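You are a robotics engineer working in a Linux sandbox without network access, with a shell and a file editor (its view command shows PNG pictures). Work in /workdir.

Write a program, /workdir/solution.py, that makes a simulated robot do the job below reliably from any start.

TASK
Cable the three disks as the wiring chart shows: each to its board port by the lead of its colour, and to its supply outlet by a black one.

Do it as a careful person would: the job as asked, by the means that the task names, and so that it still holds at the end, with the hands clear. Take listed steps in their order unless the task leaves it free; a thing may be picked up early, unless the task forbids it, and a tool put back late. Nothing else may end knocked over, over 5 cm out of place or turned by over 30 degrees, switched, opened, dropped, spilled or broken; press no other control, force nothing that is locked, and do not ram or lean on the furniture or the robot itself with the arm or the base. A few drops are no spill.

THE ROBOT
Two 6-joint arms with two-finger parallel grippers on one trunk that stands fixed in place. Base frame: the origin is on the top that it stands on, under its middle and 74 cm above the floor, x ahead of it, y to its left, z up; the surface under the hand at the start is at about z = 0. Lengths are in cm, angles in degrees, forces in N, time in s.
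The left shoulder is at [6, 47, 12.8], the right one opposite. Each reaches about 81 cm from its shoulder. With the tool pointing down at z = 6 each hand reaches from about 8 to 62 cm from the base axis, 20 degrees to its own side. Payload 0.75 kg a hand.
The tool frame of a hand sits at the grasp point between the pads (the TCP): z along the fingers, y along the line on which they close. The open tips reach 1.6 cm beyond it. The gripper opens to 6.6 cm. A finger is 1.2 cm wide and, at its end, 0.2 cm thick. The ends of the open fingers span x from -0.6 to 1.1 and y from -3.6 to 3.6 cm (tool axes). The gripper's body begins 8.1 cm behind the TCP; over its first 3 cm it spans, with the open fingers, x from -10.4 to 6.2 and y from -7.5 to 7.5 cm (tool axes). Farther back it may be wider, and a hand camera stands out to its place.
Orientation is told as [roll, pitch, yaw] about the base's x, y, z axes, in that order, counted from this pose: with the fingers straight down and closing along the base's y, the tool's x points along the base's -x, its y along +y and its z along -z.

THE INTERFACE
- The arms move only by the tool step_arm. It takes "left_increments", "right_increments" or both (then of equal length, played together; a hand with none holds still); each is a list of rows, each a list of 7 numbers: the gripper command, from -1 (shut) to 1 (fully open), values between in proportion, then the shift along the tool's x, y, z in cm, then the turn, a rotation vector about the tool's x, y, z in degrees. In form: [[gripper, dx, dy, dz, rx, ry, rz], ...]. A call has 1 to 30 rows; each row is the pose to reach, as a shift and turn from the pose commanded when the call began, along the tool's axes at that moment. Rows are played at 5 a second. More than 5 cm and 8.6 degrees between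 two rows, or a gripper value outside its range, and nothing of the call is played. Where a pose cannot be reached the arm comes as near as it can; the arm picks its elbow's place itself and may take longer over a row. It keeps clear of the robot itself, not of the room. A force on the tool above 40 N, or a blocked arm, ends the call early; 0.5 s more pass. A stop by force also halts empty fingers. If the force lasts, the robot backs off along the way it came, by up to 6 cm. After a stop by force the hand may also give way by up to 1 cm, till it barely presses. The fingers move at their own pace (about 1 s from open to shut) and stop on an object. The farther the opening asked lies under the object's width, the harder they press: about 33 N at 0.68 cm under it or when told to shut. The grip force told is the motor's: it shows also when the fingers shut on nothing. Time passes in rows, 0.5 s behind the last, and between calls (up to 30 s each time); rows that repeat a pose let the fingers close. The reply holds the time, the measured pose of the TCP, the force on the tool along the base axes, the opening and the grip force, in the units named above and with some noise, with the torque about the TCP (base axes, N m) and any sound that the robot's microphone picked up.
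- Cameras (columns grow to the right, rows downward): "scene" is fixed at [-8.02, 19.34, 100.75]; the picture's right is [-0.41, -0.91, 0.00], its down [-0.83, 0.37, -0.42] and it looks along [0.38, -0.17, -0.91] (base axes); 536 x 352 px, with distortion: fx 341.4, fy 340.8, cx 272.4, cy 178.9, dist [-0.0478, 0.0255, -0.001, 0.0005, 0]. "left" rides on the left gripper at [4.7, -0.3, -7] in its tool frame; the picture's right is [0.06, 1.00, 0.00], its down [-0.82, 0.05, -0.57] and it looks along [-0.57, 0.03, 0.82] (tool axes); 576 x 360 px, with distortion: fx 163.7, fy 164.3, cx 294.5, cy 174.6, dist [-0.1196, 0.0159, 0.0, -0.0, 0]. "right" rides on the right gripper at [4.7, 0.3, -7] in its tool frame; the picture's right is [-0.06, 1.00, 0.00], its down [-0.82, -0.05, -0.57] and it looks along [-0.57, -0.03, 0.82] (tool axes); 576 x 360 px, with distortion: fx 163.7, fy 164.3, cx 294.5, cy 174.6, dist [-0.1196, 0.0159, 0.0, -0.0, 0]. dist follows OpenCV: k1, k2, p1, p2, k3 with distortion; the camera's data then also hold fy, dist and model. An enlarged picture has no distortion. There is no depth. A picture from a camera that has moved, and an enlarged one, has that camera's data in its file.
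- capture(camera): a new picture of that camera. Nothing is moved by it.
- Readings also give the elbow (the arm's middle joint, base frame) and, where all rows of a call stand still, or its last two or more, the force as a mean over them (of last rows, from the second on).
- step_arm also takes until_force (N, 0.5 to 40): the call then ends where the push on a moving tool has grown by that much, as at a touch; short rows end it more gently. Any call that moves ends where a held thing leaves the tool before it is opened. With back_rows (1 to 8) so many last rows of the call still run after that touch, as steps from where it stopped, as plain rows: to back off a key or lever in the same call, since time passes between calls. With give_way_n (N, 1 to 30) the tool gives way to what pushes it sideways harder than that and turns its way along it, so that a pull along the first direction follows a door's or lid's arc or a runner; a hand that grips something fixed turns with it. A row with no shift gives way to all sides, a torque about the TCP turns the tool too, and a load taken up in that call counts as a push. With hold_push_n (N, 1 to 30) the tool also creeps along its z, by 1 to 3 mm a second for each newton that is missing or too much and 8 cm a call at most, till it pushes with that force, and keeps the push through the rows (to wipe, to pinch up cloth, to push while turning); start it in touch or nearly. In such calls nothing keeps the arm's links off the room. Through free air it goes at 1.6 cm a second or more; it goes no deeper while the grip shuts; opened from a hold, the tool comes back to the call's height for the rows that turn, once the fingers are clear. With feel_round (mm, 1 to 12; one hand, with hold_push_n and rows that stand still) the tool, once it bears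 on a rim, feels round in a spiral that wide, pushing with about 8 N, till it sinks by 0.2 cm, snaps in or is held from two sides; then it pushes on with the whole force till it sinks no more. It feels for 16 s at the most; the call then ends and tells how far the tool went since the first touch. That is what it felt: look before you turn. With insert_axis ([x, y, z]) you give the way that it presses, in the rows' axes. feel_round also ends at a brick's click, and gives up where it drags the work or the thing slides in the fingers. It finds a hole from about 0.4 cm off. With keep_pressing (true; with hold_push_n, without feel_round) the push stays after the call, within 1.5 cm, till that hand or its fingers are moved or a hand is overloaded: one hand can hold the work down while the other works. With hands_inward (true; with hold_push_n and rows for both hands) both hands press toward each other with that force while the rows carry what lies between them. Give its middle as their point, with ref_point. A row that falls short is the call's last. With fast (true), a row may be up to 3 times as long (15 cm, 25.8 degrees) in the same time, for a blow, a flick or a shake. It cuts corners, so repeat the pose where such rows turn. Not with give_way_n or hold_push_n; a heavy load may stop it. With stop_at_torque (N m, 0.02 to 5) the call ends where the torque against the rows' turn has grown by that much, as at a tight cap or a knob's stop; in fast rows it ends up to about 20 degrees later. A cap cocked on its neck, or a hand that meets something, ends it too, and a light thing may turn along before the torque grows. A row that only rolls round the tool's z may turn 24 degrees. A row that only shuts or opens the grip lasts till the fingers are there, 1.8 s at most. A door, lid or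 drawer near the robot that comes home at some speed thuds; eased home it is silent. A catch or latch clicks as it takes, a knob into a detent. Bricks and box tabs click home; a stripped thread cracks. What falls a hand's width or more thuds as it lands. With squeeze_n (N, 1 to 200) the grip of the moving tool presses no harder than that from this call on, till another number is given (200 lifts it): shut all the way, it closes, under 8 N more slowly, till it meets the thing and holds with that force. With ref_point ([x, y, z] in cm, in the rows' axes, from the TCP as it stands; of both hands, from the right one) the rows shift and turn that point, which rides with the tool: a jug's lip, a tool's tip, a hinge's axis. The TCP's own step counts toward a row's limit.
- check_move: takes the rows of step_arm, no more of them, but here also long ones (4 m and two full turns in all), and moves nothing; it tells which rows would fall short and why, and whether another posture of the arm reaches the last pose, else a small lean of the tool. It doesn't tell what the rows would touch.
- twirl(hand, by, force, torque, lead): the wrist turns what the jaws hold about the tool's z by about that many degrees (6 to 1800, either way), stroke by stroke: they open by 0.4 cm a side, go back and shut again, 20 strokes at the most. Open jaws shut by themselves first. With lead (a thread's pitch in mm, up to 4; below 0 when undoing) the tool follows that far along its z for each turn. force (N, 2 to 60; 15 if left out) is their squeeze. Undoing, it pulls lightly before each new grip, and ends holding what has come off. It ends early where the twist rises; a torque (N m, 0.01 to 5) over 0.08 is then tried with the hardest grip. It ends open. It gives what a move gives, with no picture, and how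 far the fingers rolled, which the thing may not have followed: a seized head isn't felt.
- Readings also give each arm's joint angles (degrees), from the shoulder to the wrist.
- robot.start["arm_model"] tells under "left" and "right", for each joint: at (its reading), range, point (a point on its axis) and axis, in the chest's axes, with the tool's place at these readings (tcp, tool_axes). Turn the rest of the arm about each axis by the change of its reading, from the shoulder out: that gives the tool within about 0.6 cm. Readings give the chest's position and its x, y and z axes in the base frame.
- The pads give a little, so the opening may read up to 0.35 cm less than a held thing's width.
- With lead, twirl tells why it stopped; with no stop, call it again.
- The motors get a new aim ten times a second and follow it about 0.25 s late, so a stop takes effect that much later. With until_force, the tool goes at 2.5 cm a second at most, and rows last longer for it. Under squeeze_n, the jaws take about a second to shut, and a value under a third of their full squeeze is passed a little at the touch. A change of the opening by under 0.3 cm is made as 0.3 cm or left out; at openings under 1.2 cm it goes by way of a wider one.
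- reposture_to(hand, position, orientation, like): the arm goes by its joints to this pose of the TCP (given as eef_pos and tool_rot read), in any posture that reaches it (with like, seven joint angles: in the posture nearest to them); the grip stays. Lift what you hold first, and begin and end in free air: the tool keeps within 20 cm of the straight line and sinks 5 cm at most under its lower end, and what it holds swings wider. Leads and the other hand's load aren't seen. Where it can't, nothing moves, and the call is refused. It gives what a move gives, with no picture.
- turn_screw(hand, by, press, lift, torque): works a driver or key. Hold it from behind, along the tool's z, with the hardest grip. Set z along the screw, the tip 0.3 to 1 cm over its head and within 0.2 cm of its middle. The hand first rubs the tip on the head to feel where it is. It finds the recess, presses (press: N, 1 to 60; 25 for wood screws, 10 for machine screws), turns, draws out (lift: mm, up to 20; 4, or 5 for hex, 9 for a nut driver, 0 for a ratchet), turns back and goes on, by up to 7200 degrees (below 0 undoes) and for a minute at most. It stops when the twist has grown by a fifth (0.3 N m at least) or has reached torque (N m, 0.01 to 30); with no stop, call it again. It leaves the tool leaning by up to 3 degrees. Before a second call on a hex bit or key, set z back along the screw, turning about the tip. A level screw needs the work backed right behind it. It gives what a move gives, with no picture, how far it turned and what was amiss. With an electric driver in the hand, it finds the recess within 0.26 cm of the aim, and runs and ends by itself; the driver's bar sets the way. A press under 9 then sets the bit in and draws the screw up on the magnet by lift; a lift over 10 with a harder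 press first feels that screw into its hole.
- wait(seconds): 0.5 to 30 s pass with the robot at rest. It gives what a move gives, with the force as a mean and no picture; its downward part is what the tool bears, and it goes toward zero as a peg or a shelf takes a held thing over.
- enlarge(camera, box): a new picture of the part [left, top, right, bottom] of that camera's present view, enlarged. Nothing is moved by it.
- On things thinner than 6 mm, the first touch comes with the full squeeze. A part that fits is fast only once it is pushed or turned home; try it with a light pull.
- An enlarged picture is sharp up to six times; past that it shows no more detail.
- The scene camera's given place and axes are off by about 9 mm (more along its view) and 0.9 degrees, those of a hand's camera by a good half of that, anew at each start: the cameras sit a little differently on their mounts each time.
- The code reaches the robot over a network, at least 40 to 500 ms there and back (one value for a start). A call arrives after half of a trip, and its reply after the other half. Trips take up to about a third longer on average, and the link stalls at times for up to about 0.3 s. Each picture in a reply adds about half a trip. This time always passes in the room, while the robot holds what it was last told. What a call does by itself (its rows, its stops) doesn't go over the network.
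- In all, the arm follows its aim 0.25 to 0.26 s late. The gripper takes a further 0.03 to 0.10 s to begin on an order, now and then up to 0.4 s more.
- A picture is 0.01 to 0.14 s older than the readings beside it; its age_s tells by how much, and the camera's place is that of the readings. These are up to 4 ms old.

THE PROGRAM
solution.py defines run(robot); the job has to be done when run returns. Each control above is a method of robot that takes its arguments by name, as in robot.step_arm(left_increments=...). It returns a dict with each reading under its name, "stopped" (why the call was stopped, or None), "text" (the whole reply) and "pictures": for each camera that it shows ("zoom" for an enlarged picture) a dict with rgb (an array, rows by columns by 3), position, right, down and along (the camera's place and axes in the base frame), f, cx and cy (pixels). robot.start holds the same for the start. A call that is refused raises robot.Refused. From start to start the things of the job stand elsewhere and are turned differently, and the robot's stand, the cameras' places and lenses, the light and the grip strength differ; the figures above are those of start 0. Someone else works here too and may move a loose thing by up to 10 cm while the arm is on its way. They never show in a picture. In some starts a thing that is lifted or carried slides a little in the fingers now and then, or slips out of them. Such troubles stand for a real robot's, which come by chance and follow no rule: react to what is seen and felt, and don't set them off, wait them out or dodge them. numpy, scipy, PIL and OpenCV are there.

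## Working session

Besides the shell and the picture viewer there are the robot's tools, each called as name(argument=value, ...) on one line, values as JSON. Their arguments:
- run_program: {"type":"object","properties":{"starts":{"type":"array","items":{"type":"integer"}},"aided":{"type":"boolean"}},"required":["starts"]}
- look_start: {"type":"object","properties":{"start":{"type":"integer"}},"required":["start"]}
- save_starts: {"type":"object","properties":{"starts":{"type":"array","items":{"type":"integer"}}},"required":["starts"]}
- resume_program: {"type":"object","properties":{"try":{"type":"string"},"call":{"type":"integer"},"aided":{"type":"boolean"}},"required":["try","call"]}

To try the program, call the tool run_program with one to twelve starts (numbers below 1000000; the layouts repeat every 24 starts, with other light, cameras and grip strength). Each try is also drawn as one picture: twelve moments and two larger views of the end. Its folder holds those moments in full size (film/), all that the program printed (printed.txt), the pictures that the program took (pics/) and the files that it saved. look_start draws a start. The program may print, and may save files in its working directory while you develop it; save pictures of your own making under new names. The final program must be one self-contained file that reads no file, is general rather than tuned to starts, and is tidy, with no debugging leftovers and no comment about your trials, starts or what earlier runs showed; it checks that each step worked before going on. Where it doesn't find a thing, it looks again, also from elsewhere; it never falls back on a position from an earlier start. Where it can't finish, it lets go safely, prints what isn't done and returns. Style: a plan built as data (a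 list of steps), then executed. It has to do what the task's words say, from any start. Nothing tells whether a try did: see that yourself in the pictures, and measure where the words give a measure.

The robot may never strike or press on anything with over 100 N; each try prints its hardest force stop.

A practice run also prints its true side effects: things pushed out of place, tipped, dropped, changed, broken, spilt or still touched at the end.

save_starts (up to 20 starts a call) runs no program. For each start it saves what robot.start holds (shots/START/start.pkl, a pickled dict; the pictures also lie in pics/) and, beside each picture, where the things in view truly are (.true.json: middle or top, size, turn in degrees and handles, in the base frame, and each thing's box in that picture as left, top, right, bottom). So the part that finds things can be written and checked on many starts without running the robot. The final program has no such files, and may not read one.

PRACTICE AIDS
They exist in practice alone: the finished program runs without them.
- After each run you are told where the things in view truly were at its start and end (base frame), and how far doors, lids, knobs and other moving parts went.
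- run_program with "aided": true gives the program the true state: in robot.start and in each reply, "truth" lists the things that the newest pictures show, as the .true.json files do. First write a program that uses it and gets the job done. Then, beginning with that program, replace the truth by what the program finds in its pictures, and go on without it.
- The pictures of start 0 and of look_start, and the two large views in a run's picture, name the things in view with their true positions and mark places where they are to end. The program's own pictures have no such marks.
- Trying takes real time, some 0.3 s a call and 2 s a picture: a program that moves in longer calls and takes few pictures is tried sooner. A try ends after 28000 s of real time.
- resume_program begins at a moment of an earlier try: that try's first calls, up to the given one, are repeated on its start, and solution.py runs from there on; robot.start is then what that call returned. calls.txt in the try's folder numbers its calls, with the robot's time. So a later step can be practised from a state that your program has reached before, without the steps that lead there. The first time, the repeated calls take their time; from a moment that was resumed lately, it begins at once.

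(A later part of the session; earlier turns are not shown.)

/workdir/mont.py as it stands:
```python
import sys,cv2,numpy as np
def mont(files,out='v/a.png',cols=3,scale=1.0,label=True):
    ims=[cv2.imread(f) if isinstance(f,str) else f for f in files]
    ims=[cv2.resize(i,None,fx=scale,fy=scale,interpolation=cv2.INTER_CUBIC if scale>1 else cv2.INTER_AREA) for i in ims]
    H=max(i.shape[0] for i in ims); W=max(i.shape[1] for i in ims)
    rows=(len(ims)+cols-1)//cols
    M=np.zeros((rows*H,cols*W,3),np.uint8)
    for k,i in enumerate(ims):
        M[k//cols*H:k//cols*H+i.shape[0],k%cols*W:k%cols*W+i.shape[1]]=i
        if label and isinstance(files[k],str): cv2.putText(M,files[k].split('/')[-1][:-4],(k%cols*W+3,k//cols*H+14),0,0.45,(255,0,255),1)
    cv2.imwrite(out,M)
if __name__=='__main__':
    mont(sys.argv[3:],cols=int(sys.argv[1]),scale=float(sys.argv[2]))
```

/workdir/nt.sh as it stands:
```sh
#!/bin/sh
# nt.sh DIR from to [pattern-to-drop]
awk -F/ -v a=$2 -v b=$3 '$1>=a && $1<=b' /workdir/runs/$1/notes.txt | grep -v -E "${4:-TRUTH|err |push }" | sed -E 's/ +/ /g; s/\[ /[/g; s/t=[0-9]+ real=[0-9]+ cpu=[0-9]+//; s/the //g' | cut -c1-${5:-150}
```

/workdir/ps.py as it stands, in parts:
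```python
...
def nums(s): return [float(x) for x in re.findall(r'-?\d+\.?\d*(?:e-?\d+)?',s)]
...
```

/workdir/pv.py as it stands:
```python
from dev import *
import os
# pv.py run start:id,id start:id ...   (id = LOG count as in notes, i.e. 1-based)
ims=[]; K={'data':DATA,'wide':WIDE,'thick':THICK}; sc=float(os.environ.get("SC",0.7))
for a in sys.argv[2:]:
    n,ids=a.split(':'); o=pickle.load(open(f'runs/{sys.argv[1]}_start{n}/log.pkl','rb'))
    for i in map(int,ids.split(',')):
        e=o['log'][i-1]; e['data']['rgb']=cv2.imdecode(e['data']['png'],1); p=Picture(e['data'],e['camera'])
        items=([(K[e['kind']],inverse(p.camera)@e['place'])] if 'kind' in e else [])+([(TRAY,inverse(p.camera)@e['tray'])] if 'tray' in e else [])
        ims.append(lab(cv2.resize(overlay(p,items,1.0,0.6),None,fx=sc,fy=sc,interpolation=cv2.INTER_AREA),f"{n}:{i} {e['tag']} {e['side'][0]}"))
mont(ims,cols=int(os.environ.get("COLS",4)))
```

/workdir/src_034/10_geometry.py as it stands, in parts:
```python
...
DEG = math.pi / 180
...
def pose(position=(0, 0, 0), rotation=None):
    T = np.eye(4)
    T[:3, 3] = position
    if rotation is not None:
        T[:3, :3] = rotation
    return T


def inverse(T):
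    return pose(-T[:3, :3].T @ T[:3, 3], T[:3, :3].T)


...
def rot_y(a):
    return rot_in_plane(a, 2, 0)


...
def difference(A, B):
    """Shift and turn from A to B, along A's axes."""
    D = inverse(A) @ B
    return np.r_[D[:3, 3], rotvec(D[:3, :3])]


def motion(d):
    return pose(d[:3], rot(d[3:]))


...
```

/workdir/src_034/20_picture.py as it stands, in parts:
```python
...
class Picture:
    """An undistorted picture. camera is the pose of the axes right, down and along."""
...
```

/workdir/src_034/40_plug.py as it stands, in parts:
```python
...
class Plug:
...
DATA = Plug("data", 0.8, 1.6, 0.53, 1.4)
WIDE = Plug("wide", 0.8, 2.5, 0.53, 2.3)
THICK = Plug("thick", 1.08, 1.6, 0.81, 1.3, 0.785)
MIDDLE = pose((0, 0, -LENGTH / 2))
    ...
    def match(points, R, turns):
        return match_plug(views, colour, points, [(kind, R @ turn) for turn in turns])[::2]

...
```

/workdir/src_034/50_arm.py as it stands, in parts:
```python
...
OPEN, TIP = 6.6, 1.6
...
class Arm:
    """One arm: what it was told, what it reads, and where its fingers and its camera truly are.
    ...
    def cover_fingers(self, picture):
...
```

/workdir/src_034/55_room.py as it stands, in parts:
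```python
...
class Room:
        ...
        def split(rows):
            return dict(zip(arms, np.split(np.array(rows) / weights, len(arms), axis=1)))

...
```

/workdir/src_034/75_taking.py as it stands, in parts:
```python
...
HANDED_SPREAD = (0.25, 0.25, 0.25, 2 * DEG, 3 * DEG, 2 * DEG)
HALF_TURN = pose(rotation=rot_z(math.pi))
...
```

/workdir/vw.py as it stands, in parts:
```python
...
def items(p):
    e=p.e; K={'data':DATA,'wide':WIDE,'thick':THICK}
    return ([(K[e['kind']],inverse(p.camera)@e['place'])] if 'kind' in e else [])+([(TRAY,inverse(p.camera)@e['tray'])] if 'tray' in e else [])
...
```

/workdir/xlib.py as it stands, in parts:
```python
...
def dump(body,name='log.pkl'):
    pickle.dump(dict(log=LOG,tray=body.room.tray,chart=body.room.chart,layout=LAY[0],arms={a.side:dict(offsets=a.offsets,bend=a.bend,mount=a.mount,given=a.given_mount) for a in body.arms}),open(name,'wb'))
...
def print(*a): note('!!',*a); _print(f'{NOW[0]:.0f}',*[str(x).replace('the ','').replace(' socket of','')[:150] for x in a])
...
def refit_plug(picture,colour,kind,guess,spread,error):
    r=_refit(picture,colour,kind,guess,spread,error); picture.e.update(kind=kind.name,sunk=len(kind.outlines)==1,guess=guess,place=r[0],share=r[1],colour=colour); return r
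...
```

View /workdir/v/b.png

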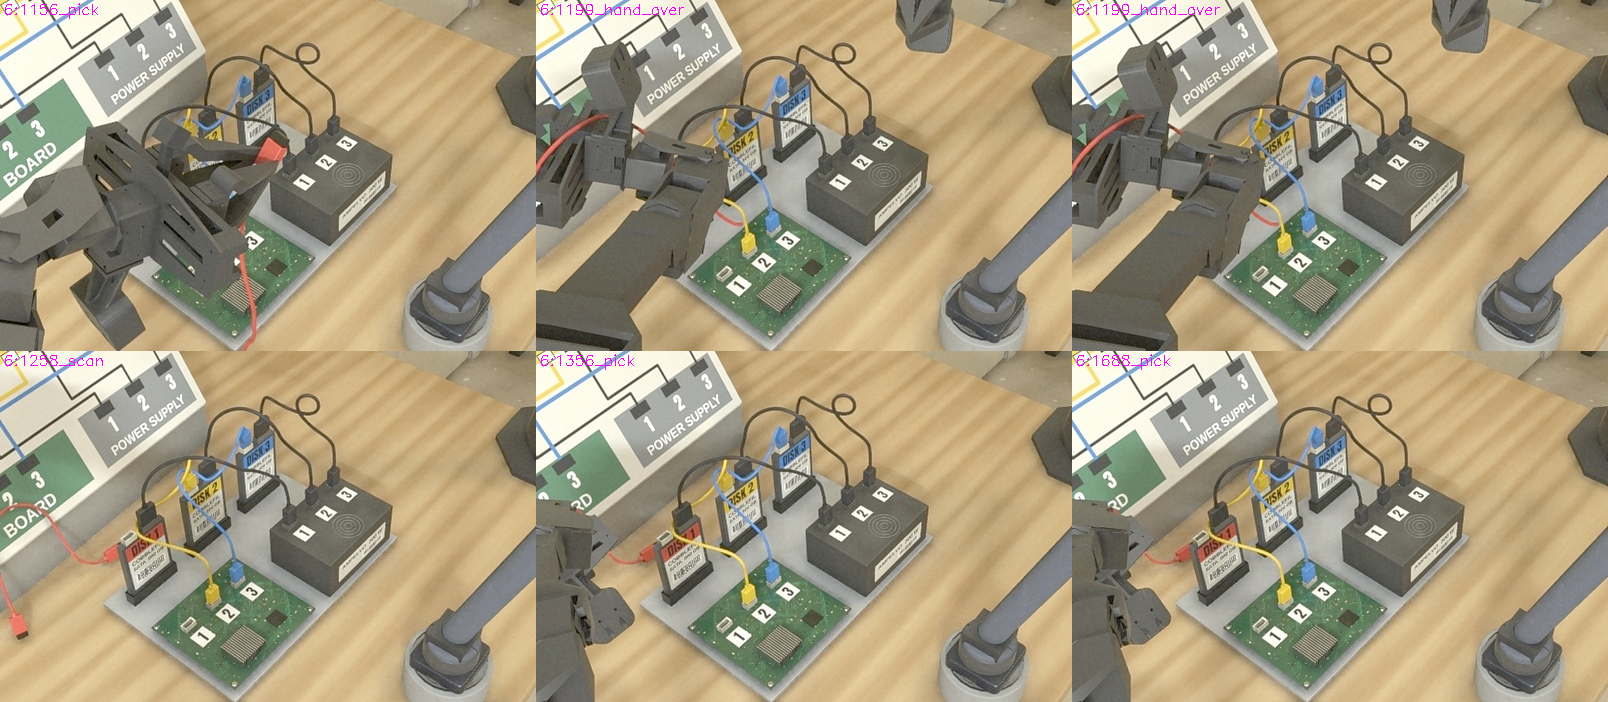

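```bash
cd /workdir && ./nt.sh 034_start7 670 800 "TRUTH|RESY"; ./nt.sh 034_start11 540 670 "TRUTH|RESY|HAND"; python3 pv.py 034 6:124,125,126,127,128 23:200,201,202,203,146 23:188,138
```

```text
672/280/78 HAND_OVER left supply outlet 3 78 
672/281/79 hold 1.48 0.88 [-0.07 -0. 0.01 0.47 -4.04 0.3 ] [-0.13 -0.02 -2.11]
678/283/80 hold 1.48 0.92 [-0.01 -0.01 0. 0.21 0.07 0.8 ] [-0.12 -0.02 -2.11]
678/283/80 handing [11.32 -5.64 38.29] [-0.36 0.74 0.57] [56.61 -18.39 111.43 78.9 58.49 93.08]
692/286/81 close in 0.92 [0.02 -0.05 -0.08 -0.42 2.76 -0.49]
694/288/82 close in 0.84 [0. 0.02 0.05 -0.25 -0.27 0.06]
698/290/82 at grasp [-0.09 0.07 0.38 0.09 -0.17 0.29] [-1.8 -22.1 17.4]
704/291/82 against giver [0.06 -0. -0.02 -0.55 2.52 -0.75] 1.9
704/291/82 !! black lead from power socket of disk 3 to supply outlet 3: left hand has no good hold of plug
706/294/83 hold 1.46 1.0 [0.06 -0.1 0.1 -0.31 -0.1 0.07] [-0.18 0.09 -2.2 ]
723/298/83 HAND_OVER left supply outlet 3 83 
723/299/84 hold 1.48 0.94 [-0.05 0.09 -0.1 0.51 0.19 0.38] [-0.12 -0.01 -2.11]
726/301/85 hold 1.48 0.94 [0. -0. -0. 0.05 -0.03 0.12] [-0.13 -0.01 -2.11]
726/301/85 handing [11.43 -5.4 38. ] [-0.36 0.74 0.57] [57.14 -19.1 111.92 78.45 56.84 93.03]
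740/304/86 close in 0.83 [0.04 -0.05 -0.11 -0.65 2.8 -0.9 ]
742/306/87 close in 0.88 [-0.05 0.01 0.09 0.11 -0.58 -0.36]
746/308/87 at grasp [-0.05 0.06 0.36 0.19 -0.3 0.23] [0.4 -21. 15. ]
752/309/87 against giver [-0.03 0.03 -0.01 -0.56 2.27 -1.42] 1.9
752/309/87 !! black lead from power socket of disk 3 to supply outlet 3: left hand has no good hold of plug
754/312/88 hold 1.46 1.0 [0.02 0.01 -0. -0.38 -0.11 0.04] [-0.15 -0.01 -2.1 ]
772/316/88 HAND_OVER left supply outlet 3 88 
772/317/89 hold 1.48 0.95 [-0.02 -0.01 0. 0.39 0.15 -0.03] [-0.13 -0.01 -2.11]
775/319/90 hold 1.48 0.89 [-0.01 -0. 0. 0.01 0.12 0.04] [-0.12 -0.01 -2.11]
775/319/90 handing [11.96 0.35 37.87] [-0.36 0.74 0.57] [62.47 -9. 102.32 78.3 51.39 93.71]
789/322/91 close in 0.88 [-0.02 -0.05 -0.08 -0.54 2.79 -0.77]
792/324/92 close in 0.84 [-0.02 -0.01 0.07 -0.08 -0.5 -0.35]
796/326/92 at grasp [-0.05 0.05 -0.06 -0.25 -0.14 -0.11] [0.1 -0.7 6.1]
798/327/92 against giver [-0.04 -0.02 -0.04 -0.56 2.25 -1.28] 1.48
546/239/64 hold 1.47 0.92 [-0.03 0.01 -0.05 -0.19 -4.1 -0.39] [-0.15 0.01 -2.35]
546/239/64 handing [7.21 -0.81 38.45] [-0.36 0.78 0.51] [68.35 -14.32 108.77 80.7 46.61 93.17]
560/242/65 close in 0.75 [0.05 -0.02 -0.1 0.27 -0.11 0.3 ]
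562/244/66 close in 0.75 [-0.34 -0.07 -0.38 0.07 3.84 -0.1 ]
566/246/66 at grasp [0.02 0. 0.07 -0.04 -0.14 -0.01] [1. 13.9 -11.7]
572/247/66 against giver [-0.11 -0.12 -0.53 0.66 3.6 0.34] 1.89
572/247/66 !! black lead from power socket of disk 3 to supply outlet 3: left hand has no good hold of plug
574/250/67 hold 1.44 1.0 [-0.01 0.01 -0.01 0.02 0.02 0.01] [-0.15 -0. -2.34]
592/255/68 hold 1.47 0.79 [0.01 -0.01 0. -0.2 -0.13 -0.11] [-0.17 0.01 -2.34]
595/257/69 hold 1.47 0.9 [-0.02 0. 0.01 0.11 -0.08 0. ] [-0.15 0. -2.35]
595/257/69 handing [6.95 -0.81 38.35] [-0.35 0.74 0.57] [67.96 -13.73 111.41 89.44 47.41 84.9 ]
609/260/70 close in 0.62 [-0. -0.15 -0.52 0.31 -0.5 -0.01]
612/262/71 close in 0.85 [-0.37 0.01 -0.24 0.33 2. 0.2 ]
615/264/71 at grasp [0.11 0.09 0.04 -0.2 0.04 0. ] [-1.9 -3.3 8.1]
621/265/71 against giver [-0.36 -0.1 -0.77 0.35 1.35 0.2 ] 1.92
621/265/71 !! black lead from power socket of disk 3 to supply outlet 3: left hand has no good hold of plug
623/268/72 hold 1.44 0.9 [-0.38 -0.04 0.36 0.17 0.47 0.37] [0.25 0.03 -2.71]
642/273/73 hold 1.47 0.86 [0.39 0.04 -0.35 -0.27 -0.29 -0.28] [-0.14 0.01 -2.36]
647/275/74 hold 1.47 0.76 [0.07 0. 0.02 -0.02 3.77 -0.22] [-0.06 0. -2.39]
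647/275/74 handing [6.92 -13.1 39.27] [-0.42 0.89 -0.2 ] [72.98 -17.64 79.84 22.64 91.21 143.76]
660/278/75 close in 0.76 [-0.17 0.04 -0.38 0.81 2.31 0.34]
663/280/76 close in 0.85 [0.03 0.01 0.09 -0.52 -0.45 0.07]
666/282/76 at grasp [0.1 -0. 0.05 -0.24 0.4 0.62] [3. 15.2 -4.9]
668/283/76 against giver [-0.17 0.07 -0.35 0.27 1.67 0.57] 1.5
```

View /workdir/v/a.png

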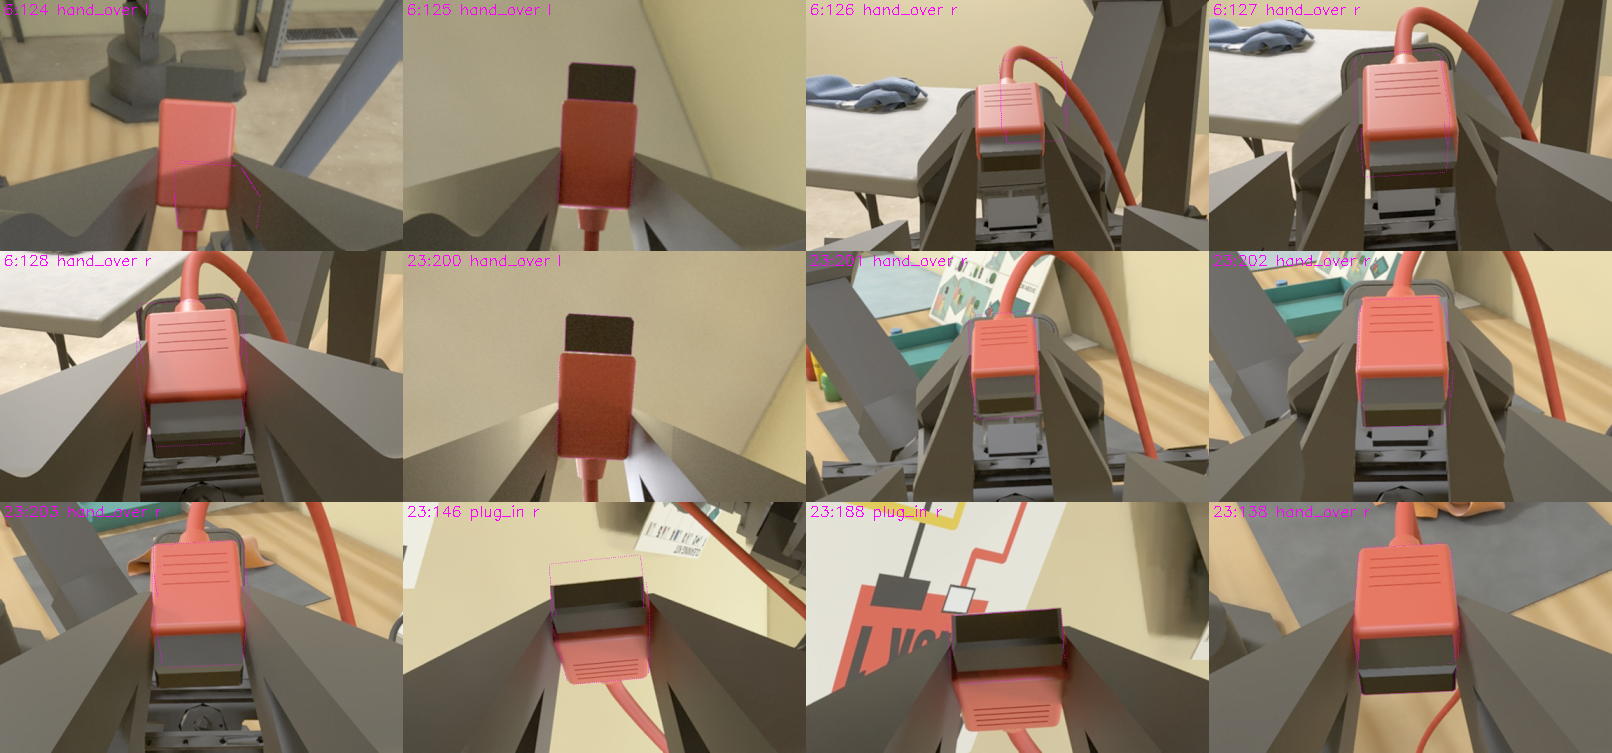

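```bash
cd /workdir && export OMP_NUM_THREADS=1 && cat > t34.py <<'E'
from dev import *
import re
from ps import nums
S=[]; H=[]; LY=pickle.load(open('layouts.pkl','rb'))
for d in sorted(glob.glob('runs/034_start*')):
    n=int(d.split('start')[1]); o=pickle.load(open(d+'/log.pkl','rb')); step=''
    if n not in LY or n in (8,11):
        tray,chart,pl=o['layout']; keep=[]
        for p in pl:
            if all(np.linalg.norm(p[3][:3,3]-k[3][:3,3])>2 for k in keep): keep.append(p)
        LY[n]=(tray,chart,keep)
    for l in open(d+'/notes.txt'):
        h,_,s=l.partition(' ')
        if re.match('[A-Z_]+ (left|right) the',s): step=s.split()[0]
        if s.startswith('hold') or (s.startswith('close in') and step=='HAND_OVER'):
            i=int(h.split('/')[2]); e=dict(o['log'][i-1]); v=nums(s); e.update(n=n,i=i,v=v,step=step,mount=o['arms'][e['side']]['mount'])
            if s.startswith('hold'):
                if abs(e['share']-v[1])>0.006 or np.abs(difference(e['guess'],e['place'])[:3]-v[2:5]).max()>0.02:
                    pv=e['hand']@pose((0,0,TIP-0.3)); e['guess']=pv@pose(rotation=rot_y(75*DEG))@inverse(pv)@e['guess']
                e['place']=e['guess']@motion(np.array(v[2:8])*[1,1,1,DEG,DEG,DEG]); S.append(e)
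            else: H.append(e)
pickle.dump((S,H),open('holds.pkl','wb')); pickle.dump(LY,open('layouts.pkl','wb')); print(len(S),len(H),{k:len(v[2]) for k,v in LY.items()})
for e in S:
    P=inverse(e['hand'])@e['place']; sl=math.atan2(P[0,2],P[2,2])/DEG
    if abs(sl)>100: print(f"{e['n']}:{e['i']} {e['colour'][:3]} {sl:.0f} {e['v'][1]:.2f} {e['v'][-3]:.1f},{e['v'][-1]:.1f}",end=' | ')
E
timeout 500 python3 t34.py
```

```text
561 0 {5: 10, 8: 12, 9: 10, 10: 10, 11: 12, 12: 10, 14: 10, 16: 10, 21: 10, 1: 12, 2: 12, 3: 12, 4: 12, 6: 13, 7: 12, 13: 12, 15: 12, 18: 12, 19: 12, 20: 12, 22: 12, 23: 13}
11:77 bla -165 0.86 0.1,-1.6 | 11:87 bla -165 0.98 0.1,-1.6 | 11:88 bla -165 0.95 0.1,-1.6 | 11:142 red -165 1.00 -0.1,-1.4 | 11:153 red -170 0.95 -0.2,-1.5 | 11:154 red -170 0.87 -0.2,-1.6 | 13:105 bla -165 0.90 0.2,-1.6 | 13:114 bla -165 0.96 0.2,-1.6 | 13:115 bla -164 0.89 0.2,-1.6 | 13:130 bla -164 0.91 -0.2,-1.8 | 13:139 bla -164 0.95 -0.2,-1.8 | 13:140 bla -164 0.91 -0.2,-1.8 | 13:143 bla -164 0.91 -0.3,-1.8 | 13:144 bla -164 0.90 -0.2,-1.8 | 13:145 bla -163 0.86 -0.2,-1.8 | 15:70 bla -165 0.93 -0.0,-1.5 | 15:79 bla -165 0.91 0.0,-1.5 | 15:80 bla -165 0.84 0.1,-1.4 | 15:131 red -166 0.95 0.3,-1.2 | 15:132 red -166 0.97 0.3,-1.2 | 15:141 red -165 0.97 0.3,-1.2 | 15:142 red -166 0.96 0.3,-1.2 | 18:63 bla -165 0.96 0.0,-1.5 | 18:72 bla -165 0.91 0.0,-1.6 | 18:73 bla -165 0.91 -0.0,-1.6 | 18:89 bla -164 0.94 0.1,-1.6 | 18:98 bla -164 0.96 0.1,-1.6 | 18:99 bla -164 0.91 0.1,-1.6 | 18:126 bla -140 0.85 -0.1,-1.3 | 18:127 bla -152 0.75 0.8,-1.0 | 18:128 bla -151 0.86 0.8,-1.0 | 19:65 bla -172 0.91 -0.3,-1.7 | 19:74 bla -172 0.91 -0.3,-1.7 | 19:75 bla -171 0.81 -0.3,-1.7 | 19:90 bla -165 0.87 -0.1,-1.6 | 19:99 bla -165 0.94 -0.1,-1.6 | 19:100 bla -165 0.95 -0.1,-1.6 | 20:48 yel 144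 0.55 0.7,-2.1 | 20:49 yel 144 0.78 0.8,-2.6 | 20:53 yel 145 0.85 1.0,-3.6 | 20:54 yel -167 0.47 0.2,-3.3 | 20:55 yel -167 0.64 -0.5,-3.3 | 20:58 yel -167 0.60 -0.5,-3.3 | 20:59 yel -167 0.64 -0.5,-3.3 | 20:60 yel -168 0.53 -0.2,-2.9 | 20:63 yel 117 0.75 0.1,-3.5 | 20:64 yel 166 0.79 -0.2,-3.5 | 20:65 yel 165 0.58 -0.6,-2.9 | 20:68 yel 168 1.00 -1.1,-2.3 | 20:69 yel -117 0.52 -1.4,-2.5 | 20:70 yel 165 0.55 0.6,-2.4 | 20:73 yel -170 0.85 0.1,-2.3 | 20:74 yel 154 0.71 0.2,-1.7 | 20:75 yel 159 0.84 0.2,-1.5 | 20:105 bla -164 0.88 -0.1,-1.4 | 20:116 bla -164 0.85 -0.1,-1.3 | 20:117 bla -164 0.90 -0.1,-1.3 | 20:161 bla -165 1.00 -0.1,-1.6 | 20:162 bla -170 0.86 0.2,-1.1 | 20:163 bla -167 0.95 -0.1,-1.3 | 22:65 bla -165 0.89 0.0,-1.5 | 22:74 bla -165 0.97 0.1,-1.5 | 22:75 bla -165 0.94 0.0,-1.5 | 22:90 bla -165 0.82 0.0,-1.4 | 22:99 bla -164 0.97 0.1,-1.4 | 22:100 bla -165 0.85 0.0,-1.4 | 22:127 bla -140 0.85 -0.3,-2.0 | 22:128 bla -165 0.77 0.3,-1.4 | 22:129 bla -164 0.80 0.4,-1.4 | 23:63 blu -166 0.94 -0.5,-1.3 | 23:64 blu -166 0.94 -0.5,-1.3 | 23:65 blu -166 0.95 -0.5,-1.4 | 23:81 bla -171 0.81 0.3,-1.4 | 23:90 bla -171 0.94 0.4,-1.4 | 23:91 bla -171 0.86 0.3,-1.4 | 23:138 red -167 0.93 -0.4,-1.9 | 23:146 red 148 0.80 -0.2,-1.5 | 23:167 red 147 0.91 -0.2,-1.6 | 23:188 red 147 0.94 -0.2,-1.5 | 23:203 red -116 0.85 0.3,-1.6 | 4:66 bla -164 0.98 -0.0,-1.3 | 4:75 bla -164 0.98 -0.0,-1.3 | 4:76 bla -163 0.92 0.0,-1.1 | 4:124 red -164 0.94 -0.2,-1.5 | 4:133 red -163 0.90 -0.1,-1.5 | 4:134 red -165 0.89 -0.2,-1.6 | 6:63 bla -173 0.85 0.0,-1.4 | 6:73 bla -173 0.91 0.0,-1.4 | 6:74 bla -173 0.85 0.0,-1.4 | 6:128 red 145 0.85 -0.2,-1.4 | 7:93 bla -164 0.99 0.0,-1.3 | 7:104 bla -164 0.90 0.0,-1.3 | 7:105 bla -164 0.93 0.0,-1.3 | 7:120 bla -165 0.97 -0.0,-1.5 | 7:130 bla -165 0.97 0.0,-1.5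 | 7:131 bla -165 0.90 0.0,-1.5 | 8:64 bla -164 0.97 -0.1,-1.5 | 8:74 bla -166 0.83 -0.3,-1.7 | 8:75 bla -164 0.88 -0.1,-1.5 | 8:91 bla -177 0.91 -0.0,-1.5 | 8:100 bla -177 0.87 -0.0,-1.5 | 8:101 bla -177 0.90 -0.0,-1.5 | 
```

```bash
cd /workdir && export OMP_NUM_THREADS=1 && sed -i "s/(left|right) the'/(left|right) [tbs]'/" t34.py && timeout 500 python3 t34.py | head -1 | cut -c1-20 && cat > t35.py <<'E'
from dev import *
S,H=pickle.load(open('holds.pkl','rb')); K={'data':DATA,'wide':WIDE,'thick':THICK}
class A: pass
def pic(e,own=False):
    d=dict(e['data']); d['rgb']=cv2.imdecode(d['png'],1); p=Picture(d,e['camera'])
    if own: a=A(); a.mount,a.width=e['mount'],e['width']; Arm.cover_fingers(a,p)
    else: p.covered=np.unpackbits(e['covered'])[:p.covered.size].reshape(p.covered.shape)
    return p
if __name__=='__main__':
  for e in H:
    nxt=[s for s in S if s['n']==e['n'] and 0<s['i']-e['i']<=2 and s['side']==e['side']]
    giv=[s for s in S if s['n']==e['n'] and 0<e['i']-s['i']<=2 and s['side']!=e['side']][-1]
    g=giv['place']; 
    if g[:3,0]@e['guess'][:3,0]<0: g=g@HALF_TURN
    r=refit_plug(pic(e,True),e['colour'],K[e['kind']],g,HANDED_SPREAD,0.6)
    f=lambda T:' '.join(f'{x:+.2f}' for x in difference(g@MIDDLE,T@MIDDLE)[:3])
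    P=inverse(giv['hand'])@giv['place']; sl=math.atan2(P[0,2],P[2,2])/DEG
    if e['i']-giv['i']==1: print(f"\n{e['n']}:{e['i']} {e['colour'][:3]} {sl:4.0f}",end='')
    print(f" | {e['share']:.2f} {f(e['place'])} > {r[1]:.2f} {f(r[0])}",end='')
E
timeout 550 python3 t35.py | sed 's/0\././g'
```

```text
561 146 {5: 10, 8: 1

11:65 bla   41 | .75 +.06 -.01 -.11 > .89 -.19 -.03 -.29 | .75 -.38 -.08 -.49 > .81 -.21 -.06 -.26
11:70 bla   40 | .62 +.01 -.14 -.51 > .89 -.00 -.12 -.31 | .85 -.41 -.13 -.76 > .87 -.01 -.09 -.26
11:75 bla   44 | .76 -.23 +.06 -.38 > .62 -.14 +.04 -.22 | .85 -.19 +.06 -.29 > .73 -.20 +.06 -.30
11:89 bla -165 | .85 -.15 -.01 +.28 > .85 -.03 -.01 +.24 | 1.00 -.05 -.02 +.21 > .82 -.03 -.01 +.23
11:140 red   66 | .00 -.00 -.00 +.00 > .76 -.00 +.13 +.50 | 1.00 -.20 +.23 -.33 > .73 -.27 +.18 +.33
11:155 red -170 | .71 -.32 -.05 +.34 > .89 -.13 -.05 +.20 | .86 -.37 -.04 +.22 > .88 -.15 -.05 +.16
13:43 yel  -21 | .00 -.00 -.00 +.00 > .58 +.00 +.03 -.17 | 1.00 -.10 -.00 +.08 > .44 -.21 +.05 -.13
13:48 yel  -21 | .00 -.00 +.00 -.00 > .52 -.18 +.07 -.22 | .95 -.20 +.09 +.19 > .53 +.63 +.08 -.13
13:53 yel  -25 | .00 +.00 -.00 +.00 > .31 +.59 +.28 -.06 | .15 +.00 +.19 +.60 > .31 +.24 -.30 -.79
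13:58 yel  -24 | .00 -.00 -.00 +.00 > .58 -.64 +.10 +.29 | .00 -.00 -.00 +.00 > .37 -.26 +.13 -.64
13:63 yel  -21 | .00 +.00 -.00 +.00 > .61 -.13 +.10 -.03 | .75 +.05 -.38 +.57 > .43 -.43 +.15 +.03
13:68 yel  -12 | 1.00 -.01 -.00 +.01 > .40 -.17 -.00 +.33 | .00 -.01 -.00 +.01 > .43 -.04 -.03 +1.03
13:73 yel  -21 | .00 -.00 +.00 -.00 > .54 +.16 -.15 +.11 | 1.00 -.20 -.23 +.74 > .52 -.02 -.11 -.13
13:78 yel  -22 | .00 -.00 +.00 +.00 > .58 -.16 +.27 +.95 | 1.00 -.15 +.02 +.12 > .47 -.29 +.32 +.25
13:103 bla   54 | .76 -.09 +.05 -.52 > .82 +.13 +.04 -.16 | .89 +.18 +.09 -.03 > .85 +.16 +.09 -.05
13:116 bla -164 | 1.00 +.10 -.04 +.24 > .90 +.08 -.03 +.25 | 1.00 +.06 -.03 +.15 > .93 +.07 -.03 +.15
13:128 bla   44 | .86 +.11 +.07 -.16 > .88 +.05 +.06 -.26 | .92 +.12 +.05 -.10 > .89 +.10 +.05 -.12
13:141 bla -164 | 1.00 +.12 +.05 +.24 > .92 +.11 +.05 +.25 | .83 +.10 +.02 +.25 > .80 +.06 +.00 +.25
13:146 bla -163 | 1.00 +.17 +.06 +.26 > .93 +.15 +.07 +.27 | .84 +.12 +.04 +.22 > .86 +.05 +.02 +.22
15:68 bla   48 | .97 +.37 +.36 -.41 > .73 +.42 +.36 -.32 | .92 +.36 +.33 -.40 > .80 +.37 +.33 -.39
15:81 bla -165 | 1.00 -.21 -.12 -.01 > .95 -.24 -.12 -.00 | 1.00 -.12 -.10 -.00 > .93 -.12 -.10 -.01
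15:129 red   50 | .86 +.11 -.08 -.24 > .89 +.10 -.07 -.26 | .91 +.07 -.07 -.18 > .88 +.06 -.07 -.19
15:143 red -166 | .96 -.36 +.27 +.04 > .83 -.30 +.26 +.02 | .92 -.20 +.26 +.05 > .85 -.22 +.26 +.05
18:61 bla   44 | .89 -.39 -.27 +.01 > .84 -.41 -.27 -.01 | .89 -.43 -.26 +.04 > .85 -.46 -.26 +.00
18:74 bla -165 | 1.00 +.08 +.08 -.15 > .87 +.12 +.08 -.17 | .98 +.21 +.06 -.22 > .98 +.23 +.06 -.23
18:87 bla   43 | .88 -.46 -.33 +.03 > .82 -.48 -.33 +.00 | .89 -.46 -.29 +.06 > .84 -.49 -.29 +.03
18:100 bla -164 | 1.00 +.15 +.30 +.05 > .93 +.12 +.29 +.05 | .94 +.16 +.27 +.01 > .84 +.16 +.28 +.05
18:124 bla   72 | .83 -.06 -.40 +.64 > .78 -.32 -.31 +.10 | 1.00 -.02 -.40 +.61 > .78 -.33 -.26 +.09
18:129 bla -151 | 1.00 +.15 +.28 -.07 > 1.00 +.08 +.28 -.06 | 1.00 +.16 +.29 -.08 > 1.00 +.18 +.29 -.12
19:63 bla   40 | .57 +.28 +.13 -.29 > .90 +.20 +.12 -.16 | .52 -.09 +.11 -.36 > .83 +.20 +.11 -.13
19:76 bla -171 | .97 -.12 -.03 +.11 > .90 -.15 -.04 +.11 | 1.00 -.03 -.05 +.09 > .95 -.05 -.06 +.08
19:88 bla   40 | 1.00 +.04 +.01 -.13 > .91 +.05 +.01 -.11 | .92 +.09 -.04 -.10 > .84 +.07 -.04 -.11
19:101 bla -165 | 1.00 +.01 +.09 +.28 > .98 +.01 +.09 +.28 | .91 -.04 +.04 +.21 > .71 -.13 +.01 +.24
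20:46 yel  -12 | .00 -.00 +.00 +.00 > .64 -.48 -.02 -.17 | .75 +.14 -.47 +.48 > .54 -.12 -.04 -.68
20:51 yel   68 | .30 -.40 +.61 -.14 > .36 -.44 +.70 -.15 | .37 +.31 +.65 -.02 > .43 -.02 +.74 +.58
20:56 yel -167 | .14 -.01 -.66 +.49 > .28 +.40 -.08 +.16 | .26 +.02 -.63 +.40 > .32 -.32 -.01 -.15
20:61 yel -168 | .10 +.32 +.51 +.28 > .25 +.40 -.12 -.62 | .19 +.02 +.15 -.49 > .26 +.04 -.34 -.50
20:66 yel  165 | .00 -.00 +.00 +.00 > .21 +.05 -.18 +.50 | .29 -.03 +.61 +.55 > .37 +.30 -.09 +.28
20:71 yel  165 | .50 -.29 -.24 +.75 > .28 +.06 -.34 +.61 | .67 -.27 -.33 +.57 > .33 -.40 -.39 -.44
20:76 yel  159 | .70 -.07 -.14 -.05 > .63 -.23 -.15 -.33 | .75 -.20 -.14 -.51 > .55 -.19 -.14 -.42
20:103 bla   57 | .86 +.00 +.03 +.04 > .82 +.02 +.04 +.08 | .84 +.03 +.07 +.15 > .82 +.03 +.07 +.15
20:118 bla -164 | .81 -.11 +.19 +.07 > .92 -.06 +.19 +.02 | .85 -.02 +.17 -.03 > .93 -.01 +.17 -.06
20:159 bla   77 | 1.00 -.51 +.04 +.04 > .81 -.27 +.00 +.14 | 1.00 -.49 -.56 +.63 > .79 -.49 +.02 -.15
20:164 bla -167 | 1.00 -.20 -.15 -.11 > .94 -.34 -.15 -.06 | 1.00 -.19 -.10 -.15 > .92 -.20 -.10 -.17
22:63 bla   46 | .94 +.04 -.14 -.17 > .85 -.01 -.15 -.25 | .87 +.06 -.13 -.15 > .86 +.04 -.13 -.16
22:76 bla -165 | 1.00 -.20 +.01 +.09 > .92 -.20 +.01 +.09 | .98 -.11 -.00 +.10 > .94 -.10 -.01 +.09
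22:88 bla   50 | .88 -.10 +.06 -.22 > .76 -.09 +.07 -.22 | .88 -.04 +.03 -.05 > .72 -.09 +.04 -.11
22:101 bla -165 | 1.00 -.06 +.03 +.19 > .96 -.08 +.04 +.20 | .87 +.01 +.04 +.13 > .95 +.02 +.04 +.09
22:125 bla   72 | .00 -.00 +.00 -.00 > .74 -.26 -.19 +.01 | .00 -.00 +.00 -.00 > .62 -.24 -.14 +.03
22:130 bla -164 | .96 -.21 +.16 +.11 > .88 -.29 +.17 +.13 | .98 -.24 +.12 +.11 > .89 -.15 +.12 +.07
23:61 blu   57 | .70 +.31 +.13 -.34 > .86 +.34 +.12 -.31 | .84 +.13 +.13 -.49 > .71 +.29 +.11 -.28
23:66 blu -166 | 1.00 -.31 -.12 +.45 > 1.00 -.23 -.13 +.41 | .93 -.26 -.07 +.38 > .95 -.22 -.08 +.36
23:79 bla   42 | .76 +.48 -.08 +.03 > .86 +.01 -.11 -.43 | .73 +.20 -.12 -.32 > .80 +.00 -.12 -.39
23:92 bla -171 | .98 -.17 -.08 +.32 > .88 -.16 -.08 +.33 | .85 -.11 -.06 +.32 > .86 -.11 -.06 +.32
23:136 red   54 | .73 +.24 -.56 -.74 > .83 +.43 -.54 -.38 | .80 +.19 -.53 -.69 > .79 +.42 -.48 -.35
23:201 red   70 | .33 +.01 +.00 -.00 > .88 -.18 -.03 -.30 | 1.00 +.01 -.00 -.01 > .89 -.11 +.05 -.23
4:64 bla   54 | .83 +.25 +.09 -.29 > .78 +.23 +.10 -.33 | .92 +.21 +.09 -.30 > .81 +.21 +.09 -.29
4:77 bla -163 | 1.00 -.05 +.05 +.13 > .96 -.07 +.05 +.13 | 1.00 -.04 +.06 +.05 > .94 -.02 +.06 +.03
4:122 red   51 | .89 -.09 +.12 -.07 > .77 -.15 +.14 -.15 | .92 -.14 +.10 -.09 > .86 -.17 +.11 -.12
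4:135 red -165 | 1.00 +.09 +.00 +.01 > .96 +.11 -.00 -.00 | 1.00 +.11 +.02 -.01 > .94 +.14 +.02 -.02
6:61 bla   45 | .84 +.04 -.07 +.02 > .83 -.22 -.08 -.12 | .77 -.04 -.08 -.02 > .74 -.25 -.08 -.07
6:75 bla -173 | 1.00 +.04 +.11 +.12 > .93 +.05 +.11 +.11 | 1.00 +.15 +.08 +.10 > .92 +.17 +.09 +.09
6:126 red   68 | .42 +.02 -.81 -.61 > .97 -.13 -.18 +.45 | .00 -.00 -.00 +.00 > .92 -.09 -.13 +.27
7:81 bla   46 | .92 -.05 -.06 -.07 > .85 -.07 -.06 -.10 | .84 -.04 -.05 -.02 > .81 -.07 -.04 -.06
7:86 bla   46 | .83 -.03 -.07 -.11 > .80 -.05 -.07 -.14 | .88 -.05 -.06 -.01 > .80 -.07 -.06 -.03
7:91 bla   46 | .88 -.09 -.06 -.07 > .80 -.13 -.06 -.14 | .84 -.09 -.08 +.00 > .79 -.11 -.07 -.02
7:106 bla -164 | .88 -.14 +.03 +.17 > .82 -.03 +.04 +.11 | .87 +.01 +.02 +.06 > .81 +.01 +.02 +.06
7:118 bla   47 | .87 -.06 -.10 -.15 > .81 -.11 -.11 -.25 | .89 -.13 -.08 -.12 > .79 -.15 -.08 -.14
7:132 bla -165 | 1.00 -.17 +.08 +.16 > .90 -.05 +.09 +.11 | .88 +.01 +.10 +.06 > .90 +.04 +.10 +.04
8:62 bla   46 | .80 -.28 -.25 -.28 > .83 -.31 -.26 -.34 | .87 -.27 -.25 -.18 > .84 -.31 -.25 -.22
8:76 bla -164 | .85 -.10 +.02 +.22 > .97 -.08 +.02 +.21 | .95 -.00 +.04 +.21 > .95 +.06 +.04 +.19
8:89 bla   55 | .65 +.04 -.24 -.11 > .78 -.31 -.26 -.24 | .80 +.04 -.23 -.13 > .56 -.20 -.24 -.24
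8:102 bla -177 | .94 -.09 +.07 +.38 > .87 -.07 +.08 +.37 | 1.00 -.03 +.08 +.28 > .88 +.06 +.09 +.26
```

```bash
cd /workdir && f() { ./nt.sh 034_start$1 $2 $3 "TRUTH|err |push |close in|spot|socket 0" 260 | sed 's/array//g; s/\.,/,/g'; echo; }; f 15 368 392; f 15 1225 1312; f 18 250 290; f 11 872 895; f 8 1190 1230; f 23 340 375; f 23 455 470; for n in 18 20 22; do grep -A6 "PICK right supply outlet 1" runs/034_start$n/notes.txt | grep hold; done; ls runs/034_start13/pics | wc -l;  ls runs/034_start13/pics | tail -4
```

```text
373/160/47 TAKE right data socket of disk 3 47 
380/161/47 ASTRAY [('l', ([60, 10, 78, 53, -13, 134.]), ([-11, -3, 5, 16, 14, -20.])), ('r', ([12, -22, 105, 0, 88, 12.]), ([-0, 0, -1, 0, -0, -0.]))]
380/161/47 !! blue lead from data socket of disk 3 to board port 3: left arm hasn't followed
382/164/48 hold 1.49 1.0 [-0.02 0. 0. 0.12 -0.12 0.32] [0.1 -0.01 -2.04]
387/166/48 RESYNC right False [12. -19. 84. 0. 105. 12.] [0. -2. 1. -0. -0. -0.]
390/168/48 TAKE right data socket of disk 3 48 
390/168/48 RESYNC left False [50. 7. 84. 66. 1. 118.] [0. 0. -0. 4. 0. -4.]

1240/533/123 HAND_OVER right board port 1 123 
1240/534/124 hold 1.49 0.99 [-0.14 0. -0.01 0.06 -5.36 0.05] [-0.05 -0.02 -2.22]
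1246/536/125 hold 1.49 0.95 [0.15 -0.01 -0.01 -0.13 5.69 -0.24] [0.02 -0.01 -2.22]
1246/536/125 handing [3.58 4.47 38. ] [-0.32 -0.69 0.65] [72.92 -22.83 116.61 80.21 42.28 94.81]
1246/536/125 !! red lead from data socket of disk 1 to board port 1: right arm can't reach plug
1249/539/126 hold 1.49 0.89 [0.01 -0. -0. 0.04 0.17 0.13] [0.02 -0.01 -2.22]
1255/542/126 HAND_OVER right board port 1 126 
1255/543/127 hold 1.49 0.87 [0. -0. -0. 0.02 0.03 0.11] [0.02 -0.01 -2.22]
1258/545/128 hold 1.49 1.0 [-0.02 0.01 0. -0.09 -0.42 -0.32] [0.02 -0.01 -2.23]
1258/545/128 handing [3.67 4.51 37.97] [-0.35 -0.75 0.56] [73.59 -22.42 112. 67.21 43.9 107.27]
1277/552/130 at grasp [0.2 0.15 -0.3 -0.02 0.74 0.06] [1.5 -7. -5.1]
1279/553/130 against giver [0.06 0.01 -0.18 0.12 -1.78 -0.7 ] 1.49
1283/556/131 hold 1.49 0.95 [-0.07 -0.01 -0.02 0.15 0.13 0.04] [0.31 0.01 -1.21]
1290/558/131 TAKE left data socket of disk 1 131 
1294/559/131 ASTRAY [('l', ([12, -22, 105, 0, 88, 12.]), ([-0, -0, -0, -0, 0, -0.])), ('r', ([101, 15, 48, -16, 68, -61.]), ([1, -1, 2, -4, 5, -37.]))]
1294/559/131 !! red lead from data socket of disk 1 to board port 1: right arm hasn't followed
1296/562/132 hold 1.49 0.97 [0.03 -0. 0.02 0.1 0.18 0.05] [0.29 0.01 -1.23]
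1300/564/132 RESYNC left False [11. -19. 84. -0. 106. 12.] [0. -0. -0. -0. -0. -0.]
1303/566/132 TAKE left data socket of disk 1 132 
1303/566/132 RESYNC right False [102. 13. 50. -20. 73. -98.] [0. 0. -0. -0. -0. -0.]
1303/566/132 !! get_in_step: reposture_to was refused: it found no way there; nothing moved
1310/567/132 RESYNC right False [87. -3. 60. 3. 64. -2.] [-1. -0. 0. 1. -1. -1.]
1311/568/132 meeting [7.88 6. 17. ] 90.0 [86.32 -3.55 59.98 3.43 64.75 -3.19]

251/106/36 hold 1.48 0.97 [-0.03 0.01 0.01 0.04 -0.11 0.96] [0.05 -0.02 -2.25]
262/113/37 heard: snap plug_in
272/117/37 ASTRAY [('l', ([39, -5, 99, 48, 31, -16.]), ([19, 17, -4, 37, -40, -23.])), ('r', ([12, -22, 105, 0, 88, 12.]), ([0, -0, -0, -0, 0, -0.]))]
272/117/37 !! yellow lead from data socket of disk 2 to board port 2: stopped in row 18 (left hand): force on tool passed its limit at 40 N (readings are from after stop); commanded pose is now measured one
276/120/37 !! withdraw: left arm can't reach
276/120/37 RESYNC left False [58. 12. 96. 85. -9. -39.] [0. 0. -0. -1. -0. 1.]
286/124/37 RESYNC right False [14. -20. 85. -1. 105. 11.] [-0. -1. -0. -0. 0. -0.]

874/379/97 SCAN  [('blaw', 0.89, 20.0, -26.0), ('blat', 0.82, 23.0, -25.0), ('blaw', 0.76, 41.0, -24.0), ('blat', 0.73, 45.0, -21.0)]
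874/379/97 PICK right supply outlet 2 97 
884/385/99 at grasp [-0.02 -0.01 -0.24 -0.43 0.3 -0.45] [3.7 -12.4 21. ]
885/386/99 ASTRAY [('l', ([12, -22, 105, 0, 88, 12.]), ([0, 0, 0, 0, 0, -0.])), ('r', ([21, 2, 150, 66, 44, 44.]), ([-0, -1, -0, 0, 0, -0.]))]
885/386/99 !! black lead from power socket of disk 2 to supply outlet 2: stopped in row 1 (right hand): force on tool passed its limit at 51 N (readings are from after stop); commanded pose is now measured one
891/390/99 RESYNC left False [12. -19. 85. 0. 105. 12.] [-0. -1. -0. 0. -0. -0.]

1192/474/116 hanging 0.26 [3.18 0.47 1.3 ] [-0.96 0.23 -0.15] -13.67
1192/474/116 hanging 0.3 [7.38 -5.53 -11.63] [1. 0.05 -0.02] 20.97
1216/476/116 !! black lead from power socket of disk 1 to supply outlet 1: there is no free way for arm
1218/479/117 hold 1.47 0.94 [0.22 0.01 0.04 0.25 11.42 -0.11] [0.17 -0.02 -2.19]
1224/482/117 TAKE left power socket of disk 1 117 
1229/483/117 meeting [10.61 -8. 17. ] 70.0 [94.7 -26.36 107.61 103.12 -25.3 74.69]

340/149/44 TAKE right data socket of disk 3 44 
350/151/44 meeting [15.71 -6. 11. ] -90.0 [74.33 1.58 97.03 139.38 24.49 40.94]
363/156/46 hanging 0.55 [0.48 -0.27 -1.49] [0.1 0. -0.99] 2.78
372/160/48 !! blue lead from data socket of disk 3 to board port 3: right arm can't reach
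375/163/49 hold 1.48 0.95 [0.19 -0. -0.19 0.11 6.41 -0.04] [0.02 -0.01 -1.92]

464/202/57 PLUG_IN left board port 3 57 
464/202/57 !! blue lead from data socket of disk 3 to board port 3: left arm can't reach board port 3
467/205/58 hold 1.48 1.0 [-0.01 -0.01 0. 0.17 -0.09 -0.02] [0.03 -0. -1.92]

1002/439/110 hold 1.48 0.91 [ 0.09  0.05  0.15 -1.16  2.62 -0.29] [-0.17 -0.01 -2.24]
1306/571/145 hold 1.49 0.96 [-0.08  0.02  0.   -0.36 -2.52 -0.08] [-0.24 -0.   -2.05]
958/448/110 hold 1.48 0.82 [ 0.09 -0.01 -0.02  0.07  1.21 -0.14] [-0.24  0.01 -2.18]
576
998_zoom.json
998_zoom.png
999_zoom.json
999_zoom.png
```

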